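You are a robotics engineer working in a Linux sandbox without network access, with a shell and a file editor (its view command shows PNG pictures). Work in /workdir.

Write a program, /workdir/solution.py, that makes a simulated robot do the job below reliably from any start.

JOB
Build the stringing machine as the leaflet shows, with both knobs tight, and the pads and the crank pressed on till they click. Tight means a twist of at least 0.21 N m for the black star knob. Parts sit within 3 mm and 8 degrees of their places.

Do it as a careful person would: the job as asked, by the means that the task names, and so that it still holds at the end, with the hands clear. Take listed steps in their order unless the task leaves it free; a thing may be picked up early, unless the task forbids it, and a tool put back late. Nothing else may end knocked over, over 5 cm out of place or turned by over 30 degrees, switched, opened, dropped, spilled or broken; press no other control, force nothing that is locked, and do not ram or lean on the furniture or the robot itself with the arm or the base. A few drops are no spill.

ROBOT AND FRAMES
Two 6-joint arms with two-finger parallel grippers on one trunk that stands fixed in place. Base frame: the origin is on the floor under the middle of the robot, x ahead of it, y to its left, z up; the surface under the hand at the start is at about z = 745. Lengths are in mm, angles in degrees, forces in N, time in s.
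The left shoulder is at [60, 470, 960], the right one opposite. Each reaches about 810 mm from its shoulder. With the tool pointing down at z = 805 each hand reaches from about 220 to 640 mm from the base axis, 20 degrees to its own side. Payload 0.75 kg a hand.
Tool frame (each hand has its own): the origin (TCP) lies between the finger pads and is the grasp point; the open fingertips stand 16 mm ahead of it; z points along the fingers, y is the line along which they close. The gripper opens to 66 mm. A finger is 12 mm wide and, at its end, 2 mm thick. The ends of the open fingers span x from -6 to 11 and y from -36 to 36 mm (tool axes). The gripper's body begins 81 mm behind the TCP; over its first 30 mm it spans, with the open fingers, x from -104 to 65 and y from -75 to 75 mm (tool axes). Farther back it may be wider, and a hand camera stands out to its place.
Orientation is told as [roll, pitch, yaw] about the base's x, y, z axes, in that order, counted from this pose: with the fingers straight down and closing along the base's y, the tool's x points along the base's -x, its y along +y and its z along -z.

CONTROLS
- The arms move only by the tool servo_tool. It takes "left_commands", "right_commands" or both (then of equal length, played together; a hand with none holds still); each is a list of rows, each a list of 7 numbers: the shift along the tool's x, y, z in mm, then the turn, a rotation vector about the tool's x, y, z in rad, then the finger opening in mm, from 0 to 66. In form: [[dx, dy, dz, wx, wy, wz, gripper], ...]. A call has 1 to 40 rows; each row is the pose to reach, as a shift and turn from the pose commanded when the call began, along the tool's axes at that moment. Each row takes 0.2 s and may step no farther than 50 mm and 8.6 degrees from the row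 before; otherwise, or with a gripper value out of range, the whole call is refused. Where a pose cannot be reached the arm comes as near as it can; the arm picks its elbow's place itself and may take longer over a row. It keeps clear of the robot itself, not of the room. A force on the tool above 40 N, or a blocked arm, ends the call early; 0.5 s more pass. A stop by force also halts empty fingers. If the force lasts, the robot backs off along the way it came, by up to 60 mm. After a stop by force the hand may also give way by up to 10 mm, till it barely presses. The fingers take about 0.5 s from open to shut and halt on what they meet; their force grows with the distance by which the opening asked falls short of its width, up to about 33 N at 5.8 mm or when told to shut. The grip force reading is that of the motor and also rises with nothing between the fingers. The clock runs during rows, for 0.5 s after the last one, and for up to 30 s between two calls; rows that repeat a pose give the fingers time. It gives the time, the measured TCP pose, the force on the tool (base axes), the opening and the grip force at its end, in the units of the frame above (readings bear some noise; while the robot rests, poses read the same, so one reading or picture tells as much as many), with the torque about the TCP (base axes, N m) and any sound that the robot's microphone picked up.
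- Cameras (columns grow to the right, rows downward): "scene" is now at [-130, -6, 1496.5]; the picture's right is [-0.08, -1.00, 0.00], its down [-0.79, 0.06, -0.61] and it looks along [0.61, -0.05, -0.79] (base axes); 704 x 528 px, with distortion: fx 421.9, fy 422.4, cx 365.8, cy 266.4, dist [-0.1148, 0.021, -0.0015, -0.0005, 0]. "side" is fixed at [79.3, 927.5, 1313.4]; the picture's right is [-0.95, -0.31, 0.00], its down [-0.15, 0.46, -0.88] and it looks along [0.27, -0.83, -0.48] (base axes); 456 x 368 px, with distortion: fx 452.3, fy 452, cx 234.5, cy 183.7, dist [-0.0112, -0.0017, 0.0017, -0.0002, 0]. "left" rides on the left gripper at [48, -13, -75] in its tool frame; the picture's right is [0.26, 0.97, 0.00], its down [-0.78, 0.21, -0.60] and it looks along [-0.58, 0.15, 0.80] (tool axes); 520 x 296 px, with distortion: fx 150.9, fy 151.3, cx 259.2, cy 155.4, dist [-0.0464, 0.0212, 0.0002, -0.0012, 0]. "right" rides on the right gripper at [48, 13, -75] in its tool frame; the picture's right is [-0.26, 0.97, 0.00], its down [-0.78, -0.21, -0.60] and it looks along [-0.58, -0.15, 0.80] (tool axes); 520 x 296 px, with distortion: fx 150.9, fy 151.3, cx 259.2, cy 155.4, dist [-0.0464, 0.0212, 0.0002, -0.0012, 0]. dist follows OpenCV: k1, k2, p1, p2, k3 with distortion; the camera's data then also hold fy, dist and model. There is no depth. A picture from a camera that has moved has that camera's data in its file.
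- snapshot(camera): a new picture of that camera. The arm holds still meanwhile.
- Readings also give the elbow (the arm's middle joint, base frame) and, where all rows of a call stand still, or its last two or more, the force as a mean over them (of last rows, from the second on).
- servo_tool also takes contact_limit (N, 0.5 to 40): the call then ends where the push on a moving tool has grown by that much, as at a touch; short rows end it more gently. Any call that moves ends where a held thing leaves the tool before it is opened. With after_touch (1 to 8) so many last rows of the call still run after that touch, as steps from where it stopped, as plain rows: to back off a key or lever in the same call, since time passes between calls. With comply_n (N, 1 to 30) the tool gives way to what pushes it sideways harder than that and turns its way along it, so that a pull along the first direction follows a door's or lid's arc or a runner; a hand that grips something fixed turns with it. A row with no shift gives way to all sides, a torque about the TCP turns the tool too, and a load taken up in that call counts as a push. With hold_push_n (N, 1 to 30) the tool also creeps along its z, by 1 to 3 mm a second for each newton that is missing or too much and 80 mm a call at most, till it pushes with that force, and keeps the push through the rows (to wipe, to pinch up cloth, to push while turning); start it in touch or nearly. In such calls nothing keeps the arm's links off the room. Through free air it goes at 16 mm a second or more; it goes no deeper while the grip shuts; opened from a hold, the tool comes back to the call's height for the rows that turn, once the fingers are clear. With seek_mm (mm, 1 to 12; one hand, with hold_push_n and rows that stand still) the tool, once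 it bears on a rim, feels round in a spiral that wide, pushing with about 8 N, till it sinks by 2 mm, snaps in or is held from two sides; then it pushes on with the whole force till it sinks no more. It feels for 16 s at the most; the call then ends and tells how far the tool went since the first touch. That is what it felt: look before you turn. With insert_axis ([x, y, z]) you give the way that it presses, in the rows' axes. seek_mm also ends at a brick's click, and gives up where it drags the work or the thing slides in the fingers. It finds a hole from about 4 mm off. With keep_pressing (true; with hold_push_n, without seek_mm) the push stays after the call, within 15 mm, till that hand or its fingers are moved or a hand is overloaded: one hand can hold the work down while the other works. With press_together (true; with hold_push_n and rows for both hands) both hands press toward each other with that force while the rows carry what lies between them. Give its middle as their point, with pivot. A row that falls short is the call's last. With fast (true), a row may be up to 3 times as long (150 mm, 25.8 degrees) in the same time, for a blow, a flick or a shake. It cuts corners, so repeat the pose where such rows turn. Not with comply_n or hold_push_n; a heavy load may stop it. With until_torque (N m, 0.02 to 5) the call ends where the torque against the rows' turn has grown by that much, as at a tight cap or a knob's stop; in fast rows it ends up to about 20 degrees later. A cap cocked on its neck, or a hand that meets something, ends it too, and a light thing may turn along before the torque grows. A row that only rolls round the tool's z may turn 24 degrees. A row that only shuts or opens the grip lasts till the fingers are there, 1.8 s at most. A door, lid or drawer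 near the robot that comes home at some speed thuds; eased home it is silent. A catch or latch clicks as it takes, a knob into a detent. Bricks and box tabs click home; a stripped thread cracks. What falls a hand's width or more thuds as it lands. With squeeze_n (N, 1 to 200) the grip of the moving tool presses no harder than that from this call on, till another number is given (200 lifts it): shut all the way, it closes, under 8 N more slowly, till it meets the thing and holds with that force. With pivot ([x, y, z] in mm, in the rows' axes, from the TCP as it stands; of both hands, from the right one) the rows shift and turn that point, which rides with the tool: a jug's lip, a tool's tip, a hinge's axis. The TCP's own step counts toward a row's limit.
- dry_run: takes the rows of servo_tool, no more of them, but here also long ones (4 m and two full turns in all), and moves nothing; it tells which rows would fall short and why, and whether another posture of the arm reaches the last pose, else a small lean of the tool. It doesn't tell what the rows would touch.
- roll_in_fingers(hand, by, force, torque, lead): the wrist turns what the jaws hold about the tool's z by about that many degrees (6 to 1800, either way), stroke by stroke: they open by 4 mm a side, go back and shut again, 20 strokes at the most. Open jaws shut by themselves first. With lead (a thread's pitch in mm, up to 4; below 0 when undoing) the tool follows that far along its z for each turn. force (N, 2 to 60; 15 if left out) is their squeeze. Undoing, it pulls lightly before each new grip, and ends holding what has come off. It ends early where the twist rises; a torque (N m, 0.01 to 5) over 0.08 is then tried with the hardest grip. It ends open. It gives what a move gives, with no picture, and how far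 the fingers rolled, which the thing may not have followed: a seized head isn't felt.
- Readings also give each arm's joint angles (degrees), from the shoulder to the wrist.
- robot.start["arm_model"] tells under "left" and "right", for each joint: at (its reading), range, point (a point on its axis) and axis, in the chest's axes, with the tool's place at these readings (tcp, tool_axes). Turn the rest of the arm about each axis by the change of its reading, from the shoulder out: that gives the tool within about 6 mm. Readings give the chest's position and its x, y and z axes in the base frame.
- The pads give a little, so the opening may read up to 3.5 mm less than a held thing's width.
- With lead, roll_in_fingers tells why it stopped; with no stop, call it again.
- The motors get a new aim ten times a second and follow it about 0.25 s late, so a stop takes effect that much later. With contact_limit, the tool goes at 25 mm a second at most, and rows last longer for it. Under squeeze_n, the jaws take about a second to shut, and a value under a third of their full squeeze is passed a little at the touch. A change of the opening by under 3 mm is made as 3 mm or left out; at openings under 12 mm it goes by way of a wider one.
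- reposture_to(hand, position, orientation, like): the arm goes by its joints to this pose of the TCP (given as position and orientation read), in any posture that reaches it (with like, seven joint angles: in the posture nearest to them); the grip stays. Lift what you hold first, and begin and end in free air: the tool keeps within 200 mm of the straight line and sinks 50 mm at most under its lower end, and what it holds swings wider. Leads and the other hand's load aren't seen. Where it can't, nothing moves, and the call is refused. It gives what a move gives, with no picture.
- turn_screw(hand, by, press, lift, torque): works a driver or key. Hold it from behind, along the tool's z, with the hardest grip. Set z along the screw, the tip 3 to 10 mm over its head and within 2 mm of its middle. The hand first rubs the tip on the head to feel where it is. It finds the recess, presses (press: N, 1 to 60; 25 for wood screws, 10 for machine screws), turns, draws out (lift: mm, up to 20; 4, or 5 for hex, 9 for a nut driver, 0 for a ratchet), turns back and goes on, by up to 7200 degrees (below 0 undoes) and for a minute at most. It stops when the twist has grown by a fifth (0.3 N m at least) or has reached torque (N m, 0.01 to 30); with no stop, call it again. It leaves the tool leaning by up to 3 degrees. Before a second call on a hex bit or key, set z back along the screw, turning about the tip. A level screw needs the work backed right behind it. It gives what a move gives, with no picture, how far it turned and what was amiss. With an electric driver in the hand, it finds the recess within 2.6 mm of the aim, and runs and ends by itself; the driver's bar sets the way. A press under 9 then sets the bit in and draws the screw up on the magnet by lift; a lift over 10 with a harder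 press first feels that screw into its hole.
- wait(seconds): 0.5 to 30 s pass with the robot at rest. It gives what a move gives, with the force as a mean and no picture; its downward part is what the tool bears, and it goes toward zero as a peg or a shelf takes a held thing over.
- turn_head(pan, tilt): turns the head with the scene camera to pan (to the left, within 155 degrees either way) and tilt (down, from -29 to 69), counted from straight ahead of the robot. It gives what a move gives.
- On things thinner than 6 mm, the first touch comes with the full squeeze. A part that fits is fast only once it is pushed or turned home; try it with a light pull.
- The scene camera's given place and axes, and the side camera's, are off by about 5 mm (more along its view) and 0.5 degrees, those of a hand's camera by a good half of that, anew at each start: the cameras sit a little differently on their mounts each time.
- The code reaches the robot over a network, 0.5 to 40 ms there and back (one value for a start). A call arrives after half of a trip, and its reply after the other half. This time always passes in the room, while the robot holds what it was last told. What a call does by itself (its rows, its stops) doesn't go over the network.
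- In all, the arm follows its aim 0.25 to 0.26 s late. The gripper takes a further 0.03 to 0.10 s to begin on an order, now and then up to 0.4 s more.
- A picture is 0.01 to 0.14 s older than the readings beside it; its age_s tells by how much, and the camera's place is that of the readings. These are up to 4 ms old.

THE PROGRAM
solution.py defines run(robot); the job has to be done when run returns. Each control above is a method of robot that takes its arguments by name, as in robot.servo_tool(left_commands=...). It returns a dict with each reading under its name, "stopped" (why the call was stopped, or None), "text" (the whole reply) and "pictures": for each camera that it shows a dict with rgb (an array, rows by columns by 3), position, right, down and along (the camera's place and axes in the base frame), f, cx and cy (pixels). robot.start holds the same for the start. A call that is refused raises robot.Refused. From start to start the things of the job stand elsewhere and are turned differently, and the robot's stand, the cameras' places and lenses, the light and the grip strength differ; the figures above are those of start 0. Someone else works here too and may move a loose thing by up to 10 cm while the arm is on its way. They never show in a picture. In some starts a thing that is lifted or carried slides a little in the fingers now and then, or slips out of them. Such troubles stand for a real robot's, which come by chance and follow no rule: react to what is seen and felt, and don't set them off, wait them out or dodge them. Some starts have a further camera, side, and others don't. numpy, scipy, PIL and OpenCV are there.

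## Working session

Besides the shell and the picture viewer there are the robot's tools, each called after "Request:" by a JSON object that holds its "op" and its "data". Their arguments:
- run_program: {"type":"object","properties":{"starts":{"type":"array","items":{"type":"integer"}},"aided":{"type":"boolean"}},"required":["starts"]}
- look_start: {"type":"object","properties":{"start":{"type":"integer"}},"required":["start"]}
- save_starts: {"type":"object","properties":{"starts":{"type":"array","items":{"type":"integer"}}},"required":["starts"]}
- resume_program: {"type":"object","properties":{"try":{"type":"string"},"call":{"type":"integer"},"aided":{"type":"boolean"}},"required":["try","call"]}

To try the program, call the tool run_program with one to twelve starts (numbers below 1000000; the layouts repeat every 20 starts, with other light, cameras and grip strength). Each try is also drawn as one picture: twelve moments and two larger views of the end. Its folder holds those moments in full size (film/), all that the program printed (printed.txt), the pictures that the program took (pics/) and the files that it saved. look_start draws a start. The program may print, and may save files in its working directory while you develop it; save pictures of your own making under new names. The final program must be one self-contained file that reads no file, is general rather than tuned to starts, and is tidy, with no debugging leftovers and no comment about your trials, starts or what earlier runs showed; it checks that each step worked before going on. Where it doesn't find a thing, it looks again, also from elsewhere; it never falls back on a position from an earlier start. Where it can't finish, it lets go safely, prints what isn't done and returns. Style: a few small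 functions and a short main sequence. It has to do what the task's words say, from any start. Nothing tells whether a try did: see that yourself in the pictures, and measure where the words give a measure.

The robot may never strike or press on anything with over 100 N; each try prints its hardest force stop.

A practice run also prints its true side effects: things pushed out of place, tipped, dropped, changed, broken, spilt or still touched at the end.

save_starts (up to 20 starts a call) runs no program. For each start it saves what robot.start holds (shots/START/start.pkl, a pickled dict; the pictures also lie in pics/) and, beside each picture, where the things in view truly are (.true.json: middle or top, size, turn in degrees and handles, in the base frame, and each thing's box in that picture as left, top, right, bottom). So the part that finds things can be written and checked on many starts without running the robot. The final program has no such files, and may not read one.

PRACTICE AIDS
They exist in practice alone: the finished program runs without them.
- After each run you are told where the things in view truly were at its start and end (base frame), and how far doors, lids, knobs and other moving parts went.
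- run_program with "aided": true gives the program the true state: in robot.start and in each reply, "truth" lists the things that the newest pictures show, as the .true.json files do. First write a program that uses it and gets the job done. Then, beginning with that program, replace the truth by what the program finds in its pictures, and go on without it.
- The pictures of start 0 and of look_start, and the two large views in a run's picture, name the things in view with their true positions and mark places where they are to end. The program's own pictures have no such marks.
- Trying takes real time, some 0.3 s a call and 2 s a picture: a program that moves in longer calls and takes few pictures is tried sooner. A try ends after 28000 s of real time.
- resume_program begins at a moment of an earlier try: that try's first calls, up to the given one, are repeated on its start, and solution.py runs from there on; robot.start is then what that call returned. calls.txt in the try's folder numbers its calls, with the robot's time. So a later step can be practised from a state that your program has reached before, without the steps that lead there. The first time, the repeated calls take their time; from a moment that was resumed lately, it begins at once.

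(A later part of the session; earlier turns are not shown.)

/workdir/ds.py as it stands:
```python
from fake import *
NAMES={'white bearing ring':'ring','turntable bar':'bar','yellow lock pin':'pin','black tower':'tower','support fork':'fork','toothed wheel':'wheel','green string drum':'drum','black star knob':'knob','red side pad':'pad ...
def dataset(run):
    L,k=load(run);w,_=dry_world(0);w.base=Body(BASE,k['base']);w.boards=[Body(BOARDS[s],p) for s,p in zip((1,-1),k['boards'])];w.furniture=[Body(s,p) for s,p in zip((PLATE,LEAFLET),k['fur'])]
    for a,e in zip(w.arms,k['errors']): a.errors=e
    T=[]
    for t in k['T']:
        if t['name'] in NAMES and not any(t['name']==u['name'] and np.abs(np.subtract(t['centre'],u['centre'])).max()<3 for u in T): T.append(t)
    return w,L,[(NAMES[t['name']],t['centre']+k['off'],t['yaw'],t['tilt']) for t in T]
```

```bash
cd /workdir && cat src/l_build.py dbg.py
```

```text
# ---------------------------------------------------------------- building

BY_THE_BEAM = Grips(BAR, grip_at((110, 0, 7), Y, 48, (4,), 0, BOTH))
BY_THE_TAIL = Grips(FORK, grip_at((-29, 0, 4.6), Y, 28, (4,)))
BY_A_PIN = Grips(FORK, (grip for x, y in FORK_PINS for grip in grip_at((x, y, 18), unit(Y * x - X * y), 7.4, (4,), 0, BOTH)))


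def helping(world, step):
    """The arm that holds the bar down during a step, its pose for that if it has one, and its hand there."""
    side = step.side(world)
    arm = world.arms[int(side > 0)]
    tool = holding_pose(world, arm, step.seat(world)[:3, 3]) if side else None
    return arm, tool, [] if tool is None else hand_at(tool, 0)


def peck(arm, tool, above, level, firmly):
    """From a height above the tool pose, lowers the held part onto or past a level. Gives the height reached, or None."""
    if not arm.settle(shifted(tool, Z * above), 0.7 if firmly else 1.5):
        return None
    arm.slide_to(shifted(tool, Z * (level - 7)), 0.15)
    if firmly and level - 3.5 <= arm.above(tool) < level + 0.5:
        arm.slide_to(shifted(tool, Z * (level - 11)), 0.15)
    return arm.above(tool)


def enter(world, arm, step, place):
    """Lowers the held part at its measured place, and then at spots round that, till it sinks past the first entry.

    A part that sinks but a little is first set down well aside, to feel the height of the tip.
    Gives the tool pose that has the part in its place.
    """
    top, touches = step.entries[0], []
    offsets = [spin(Z * (ring * 60 + turn) * DEG) @ X * (1.3 + 0.4 * ring) * (turn > 0) for ring in range(4) for turn in (0, 120, 240, 360)]
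    for count, offset in enumerate([None] * (top < 15) + offsets):
        tool = hover(world, arm, place, top + 12, 0.08 if count > 4 and count % 2 else 0.35)
        level = max(touches) - tool[2, 3] if touches else top - max((tool @ (arm.as_taken - arm.in_hand))[2, 3], 0)
        aim = shifted(tool, world.base.pose[:3, 0] * 6.5 if offset is None else offset)
        height = peck(arm, aim, max(level, top) + 8, level, offset is not None)
        if height is not None:
            if offset is not None and height < level - 3.5:
                return shifted(aim, Z * (level - top) * bool(touches))
            touches.append(arm.tool()[2, 3])
            arm.slide_to(shifted(arm.tool(), Z * (top + 22 - height)), 0.25)
    raise Setback(f"the {step.kind.name} doesn't go on")


def lower(arm, tool, step):
    """Lowers the held part past the step's further entries, feeling for the way where it catches."""
    for entry in step.entries[1:]:
        if arm.above(tool) > entry - 3:
            arm.slide_to(shifted(tool, Z * (entry - 7)), 0.15)
        if arm.above(tool) > entry - 3:
            arm.seek(6)
            if arm.above(tool) > entry - 3:
                return False
            tool = pose(np.r_[arm.tool()[:2, 3], tool[2, 3]], tool[:3, :3])
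    if not step.screws and arm.above(tool) > 2:
        arm.slide_to(shifted(tool, -Z), 0.18)
    return step.screws or arm.above(tool) < 8


def press(arm, limit):
    """Pushes down harder and harder till something clicks, and takes the push off again."""
    start = arm.aim
    while not arm.clicked and arm.reading("contact_force")[2] < limit and abs(arm.aim - start).max() < 8 * DEG:
        if not arm.bear_down(3):
            break
    arm.follow([arm.joints], 0.2)
    return arm.clicked


def mount(world, step):
    """Fetches a part and sets it in the step's place."""
    helper, holding, beside = helping(world, step)
    side, seat, top = step.side(world), step.seat(world), step.entries[0]
    arm, at = fetch(world, step.kind, side, lambda part: Station(world, part, seat, top + 22, False, side, beside),
                    lambda: hold_down(world, helper, holding))
    like, arm.clicked = inverse(seat) @ at, False
    for _ in range(3):
        tool = enter(world, arm, step, lambda: step.seat(world) @ like)
        if lower(arm, tool, step):
            break
        arm.slide_to(shifted(arm.tool(), Z * (top + 22 - arm.above(tool))), 0.25)
    else:
        raise Setback(f"the {step.kind.name} doesn't go down")
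    step.fast = press(arm, 30) if step.clicks else not step.screws
    step.hold(world, let_go(world, arm, top + 22), like if step.screws else np.eye(4))
    let_up(world)


def gauge(world, step):
    """Looks at the step's place and gives the part's height over its seat; raises Setback if it isn't there."""
    part = step.part
    views = world.look_round(part)
    world.measure(views, [part])
    world.built.remove(part)
    tries = []
    turns = {"knob": (0, 20, 40), "bar": range(-24, 25, 3), "fork": range(-6, 7, 3)}.get(step.kind.name, (0,))
    for height, turn in itertools.product((0, 3.5, 7.5, *step.entries), turns):
        trial = Part(step.kind, step.seat(world) @ flat(0, 0, height, turn * DEG))
        trial.sure = sureness([0.7, 0.7, 3], [1, 1, max(step.play, 2)])
        fit(views, [trial], world.things(), (3, 2, 1.5), still=True)
        tries.append((merit(world, trial, views) - height / 400, trial.pose))
    share, seen = max(tries, key=lambda t: t[0])
    world.last_seen, found = part.middle(), inverse(step.seat(world)) @ seen
    if share < 0.25:
        if step.done:
            world.built.append(part)
        else:
            step.part = None
        raise Setback(f"the {step.kind.name} isn't seen in its place")
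    step.hold(world, part, flat(0, 0, found[2, 3] * (found[2, 3] > SEATED), yaw_of(found)))
    world.measure(views)
    return found[2, 3]


def push_home(world, step):
    """Presses the part down with the shut fingertips."""
    part, side = step.part, step.side(world)
    helper, holding, beside = helping(world, step)
    spot = carry(part.pose, [8 * (step.kind.name == "crank"), 0, part.shape.hulls[0][:, 2].max()])
    arm = helper.other if side else world.nearer_arm(spot)
    tool = poke_at(world, arm, spot, beside)[1]
    if tool is None:
        raise Setback(f"no hand can press the {step.kind.name}")
    hold_down(world, helper, holding)
    arm.clicked = False
    touch(world, arm, tool)
    step.fast |= press(arm, 35 if step.clicks else 16)
    arm.slide_to(drawn_back(arm.tool(), 35))
    let_up(world)


def tighten(arm, strokes, height):
    """Turns on in small steps from where the knob began to resist. Tells if the twist rose enough."""
    start, gap = strokes.angle(arm.tool()), arm.gap
    for angle in np.arange(start, start + strokes.SPARE, 1.5):
        step = arm.joints_to(strokes.tool(angle + 1.5, height)) - arm.joints_to(strokes.tool(angle, height))
        arm.send([arm.aim + step] * 2)
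        twist = arm.reading("ft_torque")[2]
        if (twist > TIGHT and angle > start + 4) or (twist > 0.45 and arm.gap > gap + 1.2):
            return True
    return False


def screw_down(world, step, height):
    """Turns the knob down stroke by stroke till it is tight."""
    helper, holding, beside = helping(world, step)
    arm, knob = helper.other, step.part
    strokes = plan_strokes(world, arm, knob, step.seat(world), beside)
    hold_down(world, helper, holding)
    arm.opening = strokes.OPENING
    world.travel(arm, arm.joints_to(strokes.tool(0, 45)))
    view = arm.look()
    world.measure([view])
    strokes.seat = shifted(strokes.seat, (view.guess @ inverse(view.pose) @ step.seat(world) - strokes.seat)[:3, 3])
    arm.slide_to(strokes.tool(0, height))
    for _ in range(int((height / PITCH + 2) * 360 / strokes.span)):
        arm.settle(strokes.tool(0, height), 1.5)
        arm.fingers_to(0)
        if not 22 < arm.gap < 35:
            raise Setback("the fingers missed the knob")
        turned = arm.send(arm.aims_for(arm.joints_to(strokes.arc(0, strokes.span, height - 1.5)[1:])), until_torque=0.25)
        step.fast = not turned and tighten(arm, strokes, height)
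        angle = strokes.angle(arm.tool())
        height = max(height - PITCH * angle / 360, 0)
        arm.fingers_to(strokes.OPENING)
        if step.fast:
            break
        if arm.adrift:
            arm.jump_to(arm.joints)
        arm.follow(arm.joints_to(strokes.arc(angle, 0, height + 1)), 1.3)
    arm.slide_to(shifted(arm.tool(), Z * 35))
    let_up(world)


def free_hands(world):
    for arm in world.arms:
        if not (arm.held or arm.pressing) and world.room(hand_at(arm.tool(), arm.gap), world.boards, 15) < 15 or arm.tool()[2, 3] < 810:
            arm.fingers_to(arm.opening if arm.held else min(max(arm.opening, arm.gap + 9), OPEN))
            arm.slide_to(backed_off(arm.tool(), 45))
    let_up(world)
    for arm in world.arms:
        if arm.held:
            put_aside(world, arm)


def withdraw(world):
    if world.base:
        free_hands(world)
    for arm in world.arms:
        world.park(arm)
    return True


def persist(world, action, *arguments, tries=10):
    """Repeats an action, recovering from each setback, till it tells that it has worked."""
    troubled = False
    for _ in range(tries):
        try:
            if troubled:
                free_hands(world)
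                search_for_missing(world)
            troubled = False
            if action(world, *arguments):
                return True
        except (Setback, world.robot.Refused) as trouble:
            print(f"trying again: {trouble}")
            troubled = True
    return False


def prepare(world, step):
    """Straightens the part that the step will lock, or looks where the clamped fork has its pins."""
    if step.kind.name == "pin":
        persist(world, straighten, step.locks, 0.5, [step.locks], BY_THE_BEAM, tries=4)
    elif step.kind.name == "knob":
        persist(world, straighten, step.locks, 1.3, [step.locks], BY_A_PIN, tries=3)
    elif step.kind.name == "pad":
        step.on.play = 0.7
        gauge(world, step.on)


def advance(world, step):
    """Does what a step still needs. True once the part is seen in its place and is fast."""
    if step.part is None:
        prepare(world, step)
        mount(world, step)
    height = gauge(world, step)
    if step.fast and height < SEATED:
        return True
    if step.screws and height < 11:
        screw_down(world, step, height)
    elif step.kind.name in ("pin", "pad", "crank") and height < step.entries[0] - 3:
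        push_home(world, step)
    else:
        step.take_back(world)
    return False


def straighten(world, step, within, handles, grips):
    """Takes the play out of a part's heading by closing the fingers round one of the handles, which turn with it."""
    gauge(world, step)
    askew = yaw_of(inverse(step.seat(world)) @ step.part.pose)
    if abs(askew) < within * DEG:
        return True
    error = step.part.pose @ flat(0, 0, 0, -askew) @ inverse(step.part.pose)
    stations = [Station(world, handle.part, handle.part.pose, 40, True, grips=grips) for handle in handles]
    station = min(stations, key=lambda station: station.costs.min())
    index = station.best()
    arm, tool, width = world.arms[index[0]], station.tools[index[1:]], grips.widths[0]
    arm.opening = width + 18
    world.travel(arm, arm.joints_to(shifted(tool, Z * 40)))
    view = arm.look()
    world.measure([view])
    as_read = view.guess @ inverse(view.pose)
    arm.slide_to(as_read @ tool, 0.25)
    arm.slide_to(as_read @ error @ tool, 0.1)
    arm.settle(as_read @ error @ tool, 0.7)
    for opening in (width + 8, width + 4, width, width + 18):
        arm.fingers_to(opening)
    arm.slide_to(shifted(arm.tool(), Z * 40))
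    return False


def survey(world):
    views = world.get_bearings()
    world.last_seen = world.base.pose[:3, 3]
    search(world, table_spots(world), views, FLOORS[:2])
    search_for_missing(world)


def build(world, steps):
    for step in steps:
        step.done = persist(world, advance, step)
        if not step.done:
            return
    pin, forks = steps[2], [step for step in steps if step.kind.name == "fork"]
    persist(world, straighten, pin.locks, 0.5, forks, BY_THE_TAIL, tries=3)
    pin.done = False
    pin.done = persist(world, advance, pin)


def run(robot):
    world, steps = World(robot), leaflet()
    try:
        survey(world)
        build(world, steps)
    except (Setback, robot.Refused) as trouble:
        print(f"giving up: {trouble}")
    persist(world, withdraw, tries=3)
    undone = [step.kind.name for step in steps if not step.done]
    print(f"not done: {', '.join(undone)}" if undone else "the stringing machine is built")

# ======== development harness (not part of the final program)
import pickle,time,builtins,traceback,resource
np.set_printoptions(precision=1,suppress=True,linewidth=200)
RESUME=None
TR=open('trace.txt','w');VIEWS=[];D=[1,1,1,57.3,57.3,57.3];G={}
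NAMES={'white bearing ring':'ring','turntable bar':'bar','yellow lock pin':'pin','black tower':'tower','support fork':'fork','toothed wheel':'wheel','green string drum':'drum','black star knob':'knob','red side pad':'pad','winding crank':'crank'}
class Spy:
    def __init__(s,r): s.r=r;s.start=r.start;s.Refused=r.Refused;s.n=RESUME[1] if RESUME else 0;s.t=0;s.truth=[];s.np=0
    def __getattr__(s,n):
        f=getattr(s.r,n)
        def g(**k):
            s.n+=1
            try: rep=f(**k)
            except s.Refused as e: s.n-=1;tr('REFUSED',n,e);raise
            s.t=rep.get('t',s.t);s.truth=rep.get('truth',s.truth) if n=='snapshot' else s.truth
            ex=[l.replace('the commanded pose is now the measured one','').replace('tool went since the first touch','').replace('it sank and bears again, or is held from two sides','sank').replace('stopped in row','stop')[:130] for l in rep['text'].split('\n') if not l.startswith(('t:','left','right','chest','head','stops so far'))]
            if ex and n!='snapshot': tr('   >',*ex)
            return rep
        return g
def tr(*a): builtins.print('%d/%.0f'%(G['r'].n,G['r'].t),*a,file=TR,flush=True)
def print(*a): builtins.print(G['r'].n,*a);tr('PRINT',*a)
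def lean(t): return int(np.degrees(np.arccos(np.clip(-t[2,2],-1,1))))
def truth(name,near):
    w=G['w'];off=w.furniture[0].pose[:3,3]*[1,1,0];ts=[t for t in G['r'].truth if NAMES.get(t['name'])==name]
    if not ts: return ''
    t=min(ts,key=lambda t:np.linalg.norm(t['centre']+off-near));return 'T%s y%.0f t%.0f'%(t['centre']+off-near,t['yaw'],t['tilt'])
def wrap(owner,name,after):
    f=globals()[name] if owner is None else getattr(owner,name)
    def g(*a,**k):
        pre=after.pre(*a) if hasattr(after,'pre') else None
        r=f(*a,**k);after(r,*a,**({'pre':pre} if hasattr(after,'pre') else {}));return r
    globals().__setitem__(name,g) if owner is None else setattr(owner,name,g)
def barturn(w): b=G['steps'][1].part;return wrapped(yaw_of(inverse(w.base.pose)@b.pose),np.pi)/DEG if b else 0
def F(a): return 'F%s'%np.array(a.reading('contact_force'))
def snapshot_world(w): return dict(loose=[(p.kind.name,p.pose,p.merit,p.even,p.inspected) for p in w.loose],built=[(p.kind.name,p.pose) for p in w.built],held=[(a.held.kind.name,a.in_hand) if a.held else None for a in w.arms])
class Lite:
    def __init__(s,v): s.v=v
    def freeze(s):
        if s.v is not None: v=s.v;s.d=dict(pose=v.pose,tool=v.tool,gap=v.gap,joints=v.joints,told=v.told);s.v=None
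def _look(v,a):
    VIEWS.append((G['r'].n,a.name,Lite(v),snapshot_world(G['w'])))
    if G['w'].furniture:
        for e in VIEWS[:-4]: e[2].freeze()
wrap(Arm,'look',_look)
CALLS=[]
def _play(r,a,*x):
    for b in (a,a.other): CALLS.append((G['r'].n,b.side,b is a,b.adrift,b.load,b.aim,b.joints,np.r_[b.reading('contact_force'),b.reading('ft_torque')],b.reading('joint angles')))
wrap(Arm,'play',_play)
wrap(None,'merit',lambda r,*a:(G.__setitem__('m',r),G.setdefault('ms',[]).append(r)))
wrap(None,'take',lambda r,w,a,s,i:tr('take',s.part.kind.name,a.name,r,'merit %.2f lean %d open %d gap %.1f'%(G['m'],lean(s.tools[i[1:]]),s.openings[i],a.gap),s.part.middle()))
wrap(None,'inspect',lambda r,w,p:tr('inspect',p.kind.name,'%.2f'%p.merit,p.even,p.middle(),p.pose[:3,2],truth(p.kind.name,p.middle())))
def _sight(r,w,a,d,pre): at=r@a.tool()@a.in_hand;g=gap_between(at,r@a.tool()@a.as_taken)*D;G['sight']='moved %s/%.0f %s bar %.1f'%(g[:3],np.linalg.norm(g[3:]),truth(a.held.kind.name,carry(at,a.held.shape.middle)),yaw_of(inverse(w.base.pose)@w.built[1].pose)/DEG if 0 else barturn(w));VIEWS[-1][3].update(snapshot_world(w))
_sight.pre=lambda *a:0
wrap(None,'sight',_sight)
def _peck(r,a,t,ab,lv,f): tr('  peck' if f else '  feel',G.pop('sight',''),'lean',lean(t),'set',G.pop('set',''),'end',gap_between(a.tool(),t)[:2],'lv %.0f'%lv,r if r is None else '%.1f'%(r-lv))
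wrap(None,'peck',_peck)
wrap(Arm,'settle',lambda r,a,t,w=0:G.update(set=gap_between(a.tool(),t)[:2]))
wrap(Arm,'settle',lambda r,a,t,w=0:r or tr('  settle failed',gap_between(a.tool(),t)*D))
wrap(None,'lower',lambda r,a,t,s:tr(' lower',r,gap_between(a.tool(),t)*D,F(a)))
wrap(None,'press',lambda r,a,l:tr(' press',r,F(a)))
wrap(Arm,'bear_down',lambda r,a,f:tr('  bear',a.name,f,F(a)) if f>5 or a.clicked or a.reading('contact_force')[2]>24 else None)
wrap(None,'put',lambda r,w,a,at:tr('put',G.pop('sight',''),at[:3,3],at[:3,2]))
def _gauge(r,w,s,pre): tr('gauge',s.kind.name,'%.1f'%r,gap_between(inverse(s.seat(w))@s.part.pose,np.eye(4))*D,'m %.2f'%max(G['ms'][pre:]),truth(s.kind.name,s.part.middle()));VIEWS[-1][3].update(snapshot_world(w));VIEWS[-2][3].update(snapshot_world(w))
_gauge.pre=lambda *a:len(G.get('ms',[]))
wrap(None,'gauge',_gauge)
wrap(None,'tighten',lambda r,a,s,h:tr(' tighten',r,'h %.1f'%h,'M %.2f'%a.reading('ft_torque')[2],'gap',a.gap,'angle %.0f'%s.angle(a.tool())))
wrap(None,'plan_strokes',lambda r,*a:tr('strokes',r.span,lean(r.grip)))
wrap(None,'straighten',lambda r,*a:r or tr('straightened'))
def _found(r,w,v,s,f,pre): tr('found',len(v),'views',[(p.kind.name,*p.middle().round().astype(int).tolist(),round(float(p.merit),2)) for p in w.loose if p not in pre],'missing',[k.name for k in w.missing()])
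_found.pre=lambda w,*a:list(w.loose)
wrap(None,'find_parts',_found)
def save_state(w,steps):
    d=dict(base=w.base.pose,boards=[b.pose for b in w.boards],fur=[b.pose for b in w.furniture],last=w.last_seen,arms=[{k:getattr(a,k) for k in ('errors','picture_offset','aim','trim','way','opening','adrift')} for a in w.arms],
           steps=[(s.fast,s.done,(s.part.pose,s.part.guess) if s.part else None) for s in steps],**snapshot_world(w))
    pickle.dump(d,open('state_%d.pkl'%G['r'].n,'wb'))
def load_state(w,steps,fn):
    d=pickle.load(open(fn,'rb'));w.base=Body(BASE,d['base']);w.boards=[Body(BOARDS[s],p) for s,p in zip((1,-1),d['boards'])];w.furniture=[Body(s,p) for s,p in zip((PLATE,LEAFLET),d['fur'])];w.last_seen=d['last']
    for a,e in zip(w.arms,d['arms']): a.__dict__.update(e)
    for n,p,m,e,i in d['loose']: q=Part(KINDS[n],p);q.merit,q.even,q.inspected=m,e,i;w.loose.append(q)
    for s,(f,dn,p) in zip(steps,d['steps']):
        s.fast,s.done=f,dn
        if p: s.hold(w,Part(s.kind,p[0]),inverse(s.at)@p[1]);s.part.pose=p[0]
_persist,_leaflet,_World,_survey,_run=persist,leaflet,World,survey,run
def persist(w,action,*a,**k):
    if action is advance:
        if a[0].done: return True
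        save_state(w,G['steps']);tr('=====',a[0].kind.name)
    return _persist(w,action,*a,**k)
def leaflet(): G['steps']=_leaflet();return G['steps']
def World(r): G['w']=_World(r);return G['w']
def survey(w):
    if RESUME: load_state(w,G['steps'],'/workdir/runs/%s/state_%d.pkl'%RESUME)
    else: _survey(w)
def run(robot):
    r=G['r']=Spy(robot);t0=time.time()
    if RESUME: r.start=dict(r.start,pictures={h:{'position':[0,0,0]} for h in ('left','right')})
    try: _run(r)
    except Exception: tr(traceback.format_exc());raise
    finally:
        w=G['w'];pickle.dump(dict(base=w.base and w.base.pose,boards=[b.pose for b in w.boards],fur=[b.pose for b in w.furniture],calls=CALLS,errors=[a.errors for a in w.arms],views=[v.freeze() or dict(n=n,hand=h,**v.d,**s) for n,h,v,s in VIEWS]),open('views.pkl','wb'))
        builtins.print('calls',r.n,'robot %.0f s'%r.t,'real %.0f s'%(time.time()-t0),'MB',resource.getrusage(resource.RUSAGE_SELF).ru_maxrss//1024)
```

```bash
cd /workdir && cat src/h_kinds.py src/i_plan.py src/c_kin.py src/d_shapes.py
```

```text
# ---------------------------------------------------------------- kinds of parts and where to take them

PAD_MIDDLE = 2.0
FINGER_TIP = 16.0


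def grip_at(spot, across, width, depths, cost=0.0, flips=(1,), middle=PAD_MIDDLE):
    """Grips (tool pose in the part's frame, width, cost) that close across a spot, coming from all sides."""
    across = np.array(across, float)
    for flip, angle, (rank, depth) in itertools.product(flips, range(0, 360, 10), enumerate(depths)):
        along = spin(across * angle * DEG) @ (X if across[2] else -Z)
        axes = np.array([np.cross(across * flip, along), across * flip, along]).T
        yield pose(spot - axes @ [middle, 0, FINGER_TIP - depth], axes), width, cost + 0.7 * rank


class Grips:
    """Those of the grips that leave the hand clear of the shape."""

    def __init__(self, shape, grips, room=1.5):
        own = [Body(shape, np.eye(4))]
        grips = [grip for grip in grips if clearance(hand_at(grip[0], grip[1] + 9), own, 3) > room]
        self.poses, self.widths, self.costs = (np.array([grip[k] for grip in grips]) for k in range(3))


class Kind:
    """turns is how many times the part looks the same in a full turn; rests are the other ways that it can lie.

    paint gives its colour and the number of the solid that has it.
    """

    def __init__(self, name, shape, count, paint, turns, grips, rests=()):
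        self.name, self.shape, self.count, self.turns, self.rests = name, shape, count, turns, [np.eye(3), *rests]
        self.grips = Grips(shape, itertools.chain(*grips))
        self.reversible = name in ("ring", "tower", "wheel", "drum")
        self.likes = np.array([flat(0, 0, 0, 2 * np.pi * k / turns) for k in range(turns)])
        self.colour, (planes, middle, radius) = paint[0], shape.solids[paint[1]]
        points = middle + np.random.default_rng(0).uniform(-radius - 8, radius + 8, (40000, 3))
        depth = (points @ planes[:, :3].T + planes[:, 3]).max(1)
        self.core, self.halo = points[depth < -2][:30], points[(depth > 5) & (depth < 8)][:50]


ROUND, BOTH = 24, (1, -1)
RED, YELLOW, GREEN, BLACK, PALE, BROWN = range(6)
ON_SIDE, ON_HEAD = spin(Y * 90 * DEG), spin(Y * 180 * DEG)
KINDS = {kind.name: kind for kind in (
    Kind("bar", BAR, 1, (PALE, 0), 2, [grip_at((0, 0, 7), Y, 48, (5, 3.5, 2))]),
    Kind("fork", FORK, 2, (PALE, 0), 1, [grip_at((-8, 0, 4.6), X, 56, (3, 1.5), 0, BOTH),
                                         grip_at((-29, 0, 4.6), Y, 28, (3, 1.5), 12, BOTH),
                                         *(grip_at((18, 38 * k, 4.6), (0.8, -0.6 * k, 0), 21.5, (3,), 40, BOTH) for k in BOTH)]),
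    Kind("wheel", WHEEL, 1, (YELLOW, 0), ROUND, [grip_at((0, 0, 5), Y, 55, (3.5, 2, 0.5))]),
    Kind("ring", RING, 1, (PALE, 0), ROUND, [grip_at((0, 0, 6), Y, 54, (4, 2.5, 1))]),
    Kind("tower", TOWER, 2, (BLACK, 0), 4, [grip_at((0, 0, 27), Y, 40, (12, 8))], [ON_SIDE]),
    Kind("drum", DRUM, 1, (GREEN, 1), ROUND, [grip_at((0, 0, 17), Y, 44, (15, 12))], [ON_SIDE]),
    Kind("crank", CRANK, 1, (BLACK, 2), 1,
         [grip_at((0, 0, 6), Y, 22, (4, 2.5), 0, BOTH), grip_at((50, 0, 26), X, 16, (7, 5, 3), 30, BOTH),
          grip_at((50, 0, 26), Y, 16, (7,), 30, BOTH)], [spin(X * 90 * DEG), spin(X * -90 * DEG)]),
    Kind("knob", KNOB, 2, (BLACK, 0), 6, [grip_at((0, 0, 15), Y, 28, (9, 6)), grip_at((0, 0, 15), X, 32, (9, 6), 6)],
         [ON_SIDE @ spin(Z * 90 * DEG), ON_HEAD]),
    Kind("pin", PIN, 1, (YELLOW, 0), ROUND, [grip_at((0, 0, 32), Y, 20, (9, 7, 4))], [ON_SIDE, ON_HEAD]),
    Kind("pad", PAD, 4, (RED, 0), ROUND, [grip_at((0, 0, 11), Y, 18, (7, 5, 3)), grip_at((0, 0, 10), Z, 20, (6,), 30)],
         [ON_SIDE, ON_HEAD]),
    Kind("holder", HOLDER, 1, (BROWN, 0), ROUND, []))}


class Part(Body):
    def __init__(self, kind, at):
        super().__init__(kind.shape, at)
        self.kind, self.merit, self.even, self.inspected = kind, 0.0, True, False

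    def plain(self):
        """Whether it was clearly seen to stand upright."""
        return self.merit > 0.55 and self.even and self.pose[2, 2] > 0.99

    def middle(self):
        return carry(self.pose, self.shape.middle)


# ---------------------------------------------------------------- choosing grips

HAND_CORNERS = np.vstack([carry(body.pose, body.shape.corners) for body in hand_at(np.eye(4), 50)])
HAND_CORNERS = HAND_CORNERS[ConvexHull(HAND_CORNERS).vertices]


def backed_off(tool, by):
    """The tool raised within the plane of its fingers."""
    return shifted(tool, by * unit(Z - tool[2, 1] * tool[:3, 1]))


def lifting(tool, by):
    """The hand at the tool pose and raised from there."""
    return hand_at(tool, 50) + hand_at(backed_off(tool, by), 50)


def strain(joints):
    """A cost for postures near the joints' ends or with the arm stretched."""
    spare = leeway(joints)
    cost = np.maximum(0, 1 - spare / 20) ** 2 * 8 + np.maximum(0, 55 - joints[..., 2] / DEG) / 8 + abs(joints[..., 5]) / 3
    return np.where(spare > 0, cost, np.inf)


def crowding(hand, other_hand):
    apart = clearance(hand, other_hand, 55)
    return (55 - apart) ** 2 / 200 if apart > 18 else np.inf


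class Station:
    """A place for a part in its equally good poses, and the cost of each arm's each grip there.

    The costs first count the arm's posture only; check adds what the things nearby take of the room.
    beside holds the other hand, if that will be near.
    """

    def __init__(self, world, part, at, rise, taking, side=0, beside=(), grips=None):
        self.world, self.part, self.taking, self.beside = world, part, taking, beside
        self.grips = grips or part.kind.grips
        self.poses = at @ part.kind.likes
        self.tools = self.poses[:, None] @ self.grips.poses
        lean = np.degrees(np.arccos(np.clip(-self.tools[..., 2, 2], -1, 1)))
        lowest = (self.tools[..., 2, :3] @ HAND_CORNERS.T).min(-1) + self.tools[..., 2, 3]
        fair = (lean < 72) & (lowest > TABLE + 0.8) & (abs(self.tools[..., 2, 1]) < 0.6)
        self.costs, self.openings = np.full((2, *lean.shape), np.inf), {}
        for costs, arm in zip(self.costs, world.arms):
            if arm.side * side >= 0:
                low, high = (strain(arm.joints_to(self.tools[fair] + pose(Z * up) - np.eye(4))) for up in (0, rise))
                costs[fair] = np.maximum(low, high) + (lean[fair] / 22) ** 2

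    def check(self, index):
        """Finds the best opening for one arm, pose and grip, and charges for a lack of room."""
        world, tool, best = self.world, self.tools[index[1:]], (np.inf, None)
        own, others = [Body(self.part.shape, self.poses[index[1]])], [b for b in world.loose if b is not self.part]
        for extra, charge in ((18, 0), (12, 1), (7, 4)) if self.taking else ((9, 0),):
            opening = min(self.grips.widths[index[2]] + extra, OPEN)
            housing, *fingers = hand_at(tool, opening)
            wide = world.room([housing], [self.part], 16)
            flanks = [finger for up in (3, 12, 24) for finger in hand_at(backed_off(tool, up), opening)[1:]]
            beside = world.room(flanks, [self.part], 3.8) if wide > 4 else 0
            if beside > 1.5 and world.room(fingers, [self.part], 1) > 0.6 and clearance(flanks, own, 2) > 1:
                around = clearance(fingers, others, 8)
                best = min(best, (charge + (16 - wide) ** 2 / 20 + (3.8 - beside) * 3 + (8 - around) ** 2 / 8, opening))
            if wide <= 4 or best[0] <= charge + 1:
                break
        self.costs[index] += best[0] + crowding(lifting(tool, 50), self.beside)
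        self.openings[index] = best[1]

    def choice(self, arm, grip):
        return arm, int(self.costs[arm, :, grip].argmin()), grip

    def best(self):
        """The cheapest arm, pose and grip."""
        while np.isfinite(self.costs.min()):
            index = tuple(map(int, np.unravel_index(self.costs.argmin(), self.costs.shape)))
            if index in self.openings:
                return index
            self.check(index)
        raise Setback(f"no hand can get at the {self.part.kind.name}")


def free_spots(world, part, near):
    """Level places with room round them: the nearest to the given spot and a few more, spread out."""
    spots = table_spots(world, spacing=25)
    local = carry(inverse(world.base.pose), spots)
    spots = spots[(abs(local[:, :2] - [60, -35]) < [460, 165]).all(1) & (spots[:, 0] > 250)]
    rim = level(circle(min(part.shape.radius, 90) + 12, sides=12), 0)
    spots = np.array([np.r_[spot[:2], world.ground(spot + rim)[0]] for spot in spots if not np.ptp(world.ground(spot + rim))])
    things = np.vstack([carry(b.pose, b.shape.points) for b in world.things([part, *world.boards]) + world.furniture])
    gaps = cKDTree(things[:, :2]).query(spots[:, :2])[0] - part.shape.radius
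    chosen = []
    for k in np.argsort(np.linalg.norm(spots - near, axis=1) / 8 - np.minimum(gaps, 70)):
        if gaps[k] > 12 and len(chosen) < 7 and all(np.linalg.norm(spots[k] - other) > 70 + 15 * len(chosen) for other in chosen):
            chosen.append(spots[k])
    return chosen


def stops_for(world, part, near, **options):
    """Stations where the part can be set down and taken anew."""
    kind, stops = part.kind, []
    for spot, rest in itertools.product(free_spots(world, part, near), kind.rests[kind.name == "pin":]):
        period = 360 // kind.turns if abs(rest[2, 2]) > 0.9 else 360
        for yaw in range(0, period, 30):
            at = shifted(laid(kind.shape, spin(Z * yaw * DEG) @ rest, 0), spot)
            if kind.shape.radius < 90 or world.room([Body(kind.shape, shifted(at, Z * 12))], [part], 10) > 9:
                stops.append(Station(world, part, at, 55, True, **options))
    return stops


def best_chain(source, goal, stops):
    """The cost and the cheapest legs (from, to, arm, grip) that take a part to its goal, set down at stops on the way."""
    costs = source.grips.costs
    least = {station: station.costs.min(1) for station in (source, goal, *stops)}
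    while True:
        ahead = [(least[goal] + costs, None)]
        table = np.array([least[stop] for stop in stops])
        for _ in range(2 if stops else 0):
            onward = table + (table + ahead[-1][0]).min((1, 2), keepdims=True) + 8
            ahead.append((onward.min(0) + costs / 4, onward.argmin(0)))
        totals = [(least[source] + cost).min() for cost, _ in ahead]
        if np.isinf(min(totals)):
            return np.inf, []
        legs, here = [], source
        for cost, via in ahead[int(np.argmin(totals))::-1]:
            arm, grip = np.unravel_index((least[here] + cost).argmin(), cost.shape)
            legs.append((here, goal if via is None else stops[via[arm, grip]], int(arm), int(grip)))
            here = legs[-1][1]
        unchecked = [(station, station.choice(*leg[2:])) for leg in legs for station in leg[:2]
                     if station.choice(*leg[2:]) not in station.openings]
        if not unchecked:
            return min(totals), legs
        station, index = unchecked[0]
        station.check(index)
        least[station] = station.costs.min(1)


def next_leg(world, part, goal):
    """The first leg of the part's way to its goal, and the cost of the whole way."""
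    source = Station(world, part, part.pose, 60, True)
    cost, legs = best_chain(source, goal, [])
    if cost > 18:
        cost, legs = best_chain(source, goal, stops_for(world, part, part.middle()))
    return cost, legs


def drawn_back(tool, by):
    """The tool raised and drawn back along its fingers."""
    return shifted(tool, by * unit(Z - tool[:3, 2]))


def poke_at(world, arm, spot, keep_off=(), without=()):
    """The cost and the tool pose that set the shut fingertips on the spot, well away from the bodies in keep_off."""
    choices, best = [], (np.inf, None)
    for out, aside, roll in itertools.product(range(-6, 67, 6), range(-40, 41, 10), range(-165, 166, 30)):
        axes = hand_axes(arm, spot, out, aside, roll)
        tips = np.array([[x, y, FINGER_TIP] for x in (1, 10.5) for y in (2, -2)]) @ axes.T
        tool = pose(spot - tips[tips[:, 2] < tips[:, 2].min() + 1].mean(0), axes)
        cost = strain(arm.joints_to(np.array([tool, drawn_back(tool, 40)]))).max()
        choices.append((cost + (np.arccos(-axes[2, 2]) / (25 * DEG)) ** 2, tool))
    for cost, tool in sorted(choices, key=lambda choice: choice[0]):
        if cost >= best[0]:
            break
        housing, *fingers = hand_at(shifted(tool, Z * 5), 0)
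        wide = world.room([housing], without, 25)
        if wide > 10 and world.room(fingers, without, 5) > 3.5:
            cost += (25 - wide) ** 2 / 40 + (40 - clearance([housing, *fingers], keep_off, 40)) ** 2 / 200
            best = min(best, (cost, tool), key=lambda choice: choice[0])
    return best


def holding_pose(world, arm, work):
    """Where the arm can hold the bar down so that it doesn't tip while the other hand presses at work, or None."""
    beyond_pin = carry(inverse(world.base.pose), work)[0] > 0
    spots = [(-22, 0, DECK + 26)] if beyond_pin else [(28, 0, DECK + 26), (*BUSH, DECK + 45.7)]
    for spot in carry(world.base.pose, spots):
        tool = poke_at(world, arm, spot, [Body(WORK_ROOM, pose(work))])[1]
        if tool is not None:
            return tool
    return None


class Strokes:
    """A way for a hand to turn a knob clockwise round its stud, through span degrees at a time."""

    STEP, SPARE, OPENING = 6.0, 18.0, 48.0

    def __init__(self, seat, lean, span):
        axes = spin(Y * lean * DEG) @ POINTING_DOWN
        self.seat, self.span = seat, span
        self.grip = pose(-axes @ [PAD_MIDDLE, 0, FINGER_TIP - 9], axes)
        self.grip[2, 3] = 9.5 - (FINGER @ axes[2]).min()

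    def tool(self, angle, height):
        return self.seat @ flat(0, 0, height, -angle * DEG) @ self.grip

    def arc(self, start, end, height):
        count = int(np.ceil(abs(end - start) / self.STEP))
        return np.array([self.tool(angle, height) for angle in np.linspace(start, end, count + 1)])

    def angle(self, tool):
        turn = -yaw_of(inverse(self.seat) @ tool @ inverse(self.grip)) / DEG
        return self.span / 2 + wrapped(turn - self.span / 2, 360)

    def swept(self):
        tools = (*self.arc(0, self.span + self.SPARE, 0)[::3], self.tool(0, 45))
        return [body for tool in tools for body in hand_at(tool, self.OPENING)]


def plan_strokes(world, arm, knob, seat, beside):
    """The best strokes for a knob at its seat that keep clear of the other hand beside it."""
    choices = []
    for span, lean, start in itertools.product((180, 120, 60), range(-48, 49, 8), range(0, 360, 10)):
        strokes = Strokes(seat @ flat(0, 0, 0, start * DEG), lean, span)
        joints = arm.joints_to(np.array([strokes.tool(0, 45), *strokes.arc(0, span + strokes.SPARE, 8)]))
        haste = abs(np.diff(joints[1:], axis=0)).max() / DEG
        if haste < 20:
            choices.append((strain(joints).max() + (lean / 14) ** 2 + 600 / span + 3 * max(haste - 14, 0), strokes))
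    best = (np.inf, None)
    for cost, strokes in sorted(choices, key=lambda choice: choice[0]):
        if cost + 1 >= best[0]:
            break
        if world.room(strokes.swept(), [knob], 3) > 2:
            best = min(best, (cost + crowding(strokes.swept(), beside), strokes), key=lambda choice: choice[0])
    if best[1] is None:
        raise Setback("no way to turn the knob was found")
    return best[1]


# ---------------------------------------------------------------- the arms' kinematics

HAND_LENGTH = 199.7
LINKS = np.array([[0, 0, 0], [60, 0, 300], [0, 0, 0], [0, 0, 300], [0, 0, 0], [0, 0, HAND_LENGTH]])
JOINT_RANGE = np.array([[-175, -104, 2, -175, -105, -175], [175, 70, 178, 175, 126, 175]]) * DEG
POINTING_DOWN = np.diag([-1.0, 1, -1])


def shoulder(side):
    """side is 1 for the left arm and -1 for the right."""
    return np.array([60, 470 * side, 960.0])


def chain(side, joints):
    """The tool's pose, and each joint's axis and a point on it."""
    axes, points, turn, place = [], [], np.eye(3), shoulder(side)
    for axis, angle, link in zip((-side * Z, Y, Y, -side * Z, Y, -side * Z), joints, LINKS):
        axes.append(turn @ axis)
        points.append(place)
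        turn = turn @ spin(axis * angle)
        place = place + turn @ link
    return pose(place, turn), np.array(axes), np.array(points)


def joints_for(side, tool):
    """The elbow-up joint angles for a tool pose, or for a stack of them; out of reach, those of the stretched arm."""
    x, y, z = np.moveaxis(tool[..., :3, 3] - HAND_LENGTH * tool[..., :3, 2] - shoulder(side), -1, 0)
    azimuth, reach = np.arctan2(y, x), np.hypot(x, y)
    upper, crook = np.hypot(60, 300), np.arctan2(60, 300)
    bend = np.arccos(np.clip((reach ** 2 + z ** 2 - upper ** 2 - 300 ** 2) / (600 * upper), -1, 1))
    lift = np.arctan2(reach, z) - np.arctan2(300 * np.sin(bend), upper + 300 * np.cos(bend))
    ca, sa, cp, sp = np.cos(azimuth), np.sin(azimuth), np.cos(lift + bend), np.sin(lift + bend)
    forearm = np.stack([cp * ca, cp * sa, -sp, -sa, ca, 0 * ca, sp * ca, sp * sa, cp], -1).reshape(*x.shape, 3, 3)
    rest = forearm @ tool[..., :3, :3]
    return np.stack([-side * azimuth, lift - crook, bend + crook, -side * np.arctan2(rest[..., 1, 2], rest[..., 0, 2]),
                     np.arccos(np.clip(rest[..., 2, 2], -1, 1)), -side * np.arctan2(rest[..., 2, 1], -rest[..., 2, 0])], -1)


def joint_steps(side, joints, point):
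    """The step (6 x 6) that a point riding with the hand makes for each joint's turn."""
    _, axes, points = chain(side, joints)
    return np.c_[np.cross(axes, point - points), axes].T


def pose_as_read(position, orientation):
    return pose(position, Rotation.from_euler("xyz", orientation, degrees=True).as_matrix() @ POINTING_DOWN)


def camera_mount(side):
    axes = np.array([[side * 0.256, 0.9667, 0], [-0.7755, side * 0.2053, -0.597], [-0.5772, side * 0.1528, 0.8022]])
    return pose((48, -13 * side, -75), Rotation.from_matrix(axes.T).as_matrix())


# ---------------------------------------------------------------- the things of the job

TABLE = 745.0
BOARD = 9.0
DECK = 33.7
BUSH, SPINDLE, POST = (60, 0), (236.5, 0), 150
FORK_PINS = ((42, 70), (42, -70))

SLAB = prism(oblong(-165, 273.7, -59.4, 59.4), 3, DECK)
BASE = Shape(
    [SLAB, rod(7.8, DECK, DECK + 36), rod(10.7, DECK, DECK + 12, BUSH), rod(23.3, DECK, DECK + 6, SPINDLE),
     rod(15.3, DECK, DECK + 46, SPINDLE), rod(5.4, DECK, DECK + 89.5, SPINDLE),
     prism(square(8, SPINDLE), DECK + 89.5, DECK + 100)],
    [(circle(4.3, BUSH, 16), DECK + 12, 1)]
    + [(circle(3.1, (x, y), 8), DECK + 0.5, 1) for x in (-146, 173.3) for y in (-44.8, 44.8)], spacing=4)
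BOARDS = {1: Shape([prism(oblong(-165, 165, -99.7, 99.7), 0, BOARD)], spacing=6),
          -1: Shape([prism(oblong(-165, 165, -104.7, 104.7), 0, BOARD)], spacing=6)}


def through(outline, height):
    return [(outline, height, 1), (outline, 0, -1)]


def fork_arm(pin):
    way = unit(np.array([36, np.sign(pin[1]) * 50]))
    turns = np.linspace(-90, 90, 7) * DEG
    tip = pin + np.outer(np.cos(turns), way * 10.5) + np.outer(np.sin(turns), way[::-1] * [12, -12])
    return prism(np.r_[tip, np.array([[-8, 20], [17, 20]]) * np.sign(pin)], 0, 9.2)


RING = Shape([rod(27, 0, 12)], through(circle(8.3), 12))
BAR = Shape([prism(oblong(-170, 170, -24, 24), 0, 14)]
            + [solid for x in (-POST, POST) for solid in (prism(square(11.7, (x, 0)), 14, 67), rod(3.6, 67, 82, (x, 0)))],
            through(circle(8.3), 14) + through(circle(4.3, (60, 0), 16), 14) + through(circle(4.3, (-60, 0), 16), 14),
            spacing=3)
PIN = Shape([rod(10, 22.3, 42, chamfer=1.1), rod(3.8, 0, 22.3)])
TOWER = Shape([prism(square(40), 0, 45)], through(square(13), 45))
FORK = Shape([prism(square(39.8), 0, 9.2), prism(oblong(-36, -20, -14, 14), 0, 9.2)]
             + [solid for pin in FORK_PINS for solid in (fork_arm(pin), rod(3.7, 9.2, 22, pin))], through(square(13), 9.2))
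KNOB = Shape([prism(circle(14.2, sides=6), 8, 22), rod(8.7, 0, 8)], [(circle(3.7, sides=16), 0, -1)])
PAD = Shape([rod(9, 0, 20, chamfer=1.4)], [(circle(4, sides=16), 0, -1)])
WHEEL = Shape([rod(26, 0, 10.2)], through(circle(6.6, sides=16), 10.2))
DRUM = Shape([rod(22, 0, 4), rod(15, 4, 30), rod(22, 30, 34)], through(circle(6.1, sides=16), 34))
CRANK = Shape([prism(square(21.6), 0, 12.3), prism(oblong(10.8, 59.6, -6.5, 6.5), 0, 9.5), rod(8, 9.5, 40, (50, 0), 1.3)],
              through(square(9), 12.3))
HOLDER = Shape([rod(11.7, 0, 24)], [(circle(4.3, sides=16), 24, 1)])

FINGER = np.array([[10.5, 0, 16], [1, 0, 16], [10.5, 2, 16], [1, 2, 16], [27, 0, -42], [27, 10, -42], [-20, 0, -50],
                   [-20, 18, -50], [20, 20, -40]])
KNUCKLE = np.array([[x, y, z] for y in (0, 26) for x, z in
                    ((29, -46), (31, -52), (28, -58), (22, -81), (-24, -81), (-24, -50), (24, -42))])
FINGERS = {side: Shape([FINGER * [1, side, 1], KNUCKLE * [1, side, 1]], spacing=4) for side in (1, -1)}
HOUSING = Shape([prism(oblong(-30, 30, -75, 75), -104, -81), prism(oblong(-32, 32, -40, 40), -225, -104),
                 prism(oblong(30, 65, -28, 28), -100, -66),
                 np.array([[x, y, z] for y in (-23, 23) for x, z in ((-30, -100), (-103, -94), (-113, -117), (-74, -137), (-30, -125))])],
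                spacing=6)
PLATE = Shape([prism(oblong(-100, 181, -630, 630), 700, 834)], spacing=12)
LEAFLET = Shape([np.array([[x, y, z] for x in (-170, 320) for y, z in ((165, 0), (265, 290), (400, 0))])], spacing=12)
WORK_ROOM = Shape([rod(30, 0, 90), rod(85, 90, 260)], spacing=20)
```

```bash
cd /workdir && cat pk.py tp.py t10.py; python pk.py 036_start56 560 600 200 | head -50
```

```text
# pk.py RUN lo hi : short trace
import re,sys
for l in open('runs/%s/trace.txt'%sys.argv[1]):
    m=re.match(r'(\d+)/\d+ +(.*)',l)
    if m and int(sys.argv[2])<=int(m[1])<=int(sys.argv[3]) and 'bear' not in l:
        s=re.sub(r' +',' ',m[2]).replace('[ ','[').replace('. ',' ').replace('.]',']').replace('-0 ','0 ').replace('the force on the tool passed its limit at 40 N (the readings are from after the stop); ','40N').replace('moved ','')
        print(m[1],s[:int(sys.argv[4]) if len(sys.argv)>4 else 170])
# tp.py RUN lo hi : tool path per call, relative to the first (aim and measured), forces
from rv import *
np.set_printoptions(precision=1,suppress=True,linewidth=200)
k=pickle.load(open('runs/%s/views.pkl'%sys.argv[1],'rb'));lo,hi=map(int,sys.argv[2:4]);o=None
for n,side,act,adrift,load,aim,j,F,_ in k['calls']:
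    if lo<=n<=hi and act:
        e=k['errors'][side<0][:6];t=chain(side,j+e)[0];a=chain(side,aim+e)[0]
        if o is None: o=t
        print(n,side,gap_between(t,o)*[1,1,1,57.3,57.3,57.3],'aim-pos',(a-t)[:3,3],'dj',(aim-j)/DEG,'F',F[:3])
print('joints',j0/DEG if (j0:=[c[6] for c in k['calls'] if c[0]==hi and c[2]][0]) is not None else 0)
from ds import *
import sys,os
def truth_parts(w,T):
    out=[]
    for t in T:
        if t['name'] not in NAMES: continue
        k=KINDS[NAMES[t['name']]];c=np.array(t['centre'],float)
        if any(p.kind is k and np.linalg.norm(p.middle()-c)<5 for p in out): continue
        R=spin(Z*t['yaw']*DEG)
        if t['tilt']>45: R=R@(k.rests[1] if k.name=='crank' else spin(Z*np.pi/2)@k.rests[1])
        p=Part(k,laid(k.shape,R,0));p.pose=shifted(p.pose,c*[1,1,0]);L=leanings(w,k.shape,p.pose);p.pose=min(L[:3],key=lambda a:abs(carry(a,k.shape.middle)[2]-c[2]));out.append(p)
    return out+[Part(KINDS['holder'],w.boards[0].pose@flat(-105,-65,9))]
def lean(t): return int(np.degrees(np.arccos(np.clip(-t[2,2],-1,1))))
if __name__=='__main__':
 for s in map(int,sys.argv[1:]):
    w,T=dry_world(s);w.loose=truth_parts(w,T);w.base.pose=shifted(w.base.pose,np.array(eval(os.environ.get("SH","0,0,0"))));o='';t0=time.time()
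    for st in leaflet():
        seat=st.seat(w);side=st.side(w);beside=[];h=''
        if side:
            hold=holding_pose(w,w.arms[int(side>0)],seat[:3,3])
            if hold is None: h='NOH'
            else:
                beside=hand_at(hold,0)
                if lean(hold)>35: h='h%d'%lean(hold)
        part=max((p for p in w.loose if p.kind is st.kind),key=lambda p:p.middle()[1]*side)
        goal=Station(w,part,seat,st.entries[0]+22,False,side,beside);cost,legs=next_leg(w,part,goal)
        o+=' %s%s'%(st.kind.name[:3],'%.0f'%cost)
        if cost>18: o+='('+','.join('%s%d>%d'%('LR'[a],lean(f.tools[f.choice(a,g)[1:]]),lean(t.tools[t.choice(a,g)[1:]])) for f,t,a,g in legs)+')'
        w.loose.remove(part);o+=h
        part.pose=seat;st.part=part;w.built.append(part)
        if st.kind.name=='knob':
            try: k=plan_strokes(w,w.arms[int(side<0)],part,seat,beside);o+='[%d,%d]'%(k.span,lean(k.grip))
            except Setback: o+='[NOSTROKE]'
    print(s,'%.0fs'%(time.time()-t0),o,flush=True)
563 > stop 4 (right hand): the torque grew by the amount asked; 
567 tighten True h 0.0 M 0.68 gap 27.0 angle 21
574 gauge knob -0.1 [0.4 -0.3 0 0 0 30.1] m 0.69 T[-4.9 -2 -1.5] y59 t0
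574 ===== pad
578 gauge fork -1.6 [0.8 -0.5 0 0 0 0 ] m 0.54 T[-5.6 -2.7 -2.4] y88 t0
580 REFUSED reposture_to it found no way there; nothing moved
580 PRINT trying again: it found no way there; nothing moved
584 gauge fork -0.7 [0.7 -0.5 0 0 0 -0.5] m 0.49 T[-5.9 -2.9 -2.4] y88 t0
586 REFUSED reposture_to it found no way there; nothing moved
586 PRINT trying again: it found no way there; nothing moved
591 gauge fork -1.0 [0.5 -0.5 0 0 0 -0.4] m 0.48 T[-6 -2.6 -2.4] y88 t0
593 REFUSED reposture_to it found no way there; nothing moved
593 PRINT trying again: it found no way there; nothing moved
597 gauge fork -0.9 [0.7 -0.5 0 0 0 -0.5] m 0.48 T[-5.9 -2.9 -2.4] y88 t0
599 REFUSED reposture_to it found no way there; nothing moved
599 PRINT trying again: it found no way there; nothing moved
```

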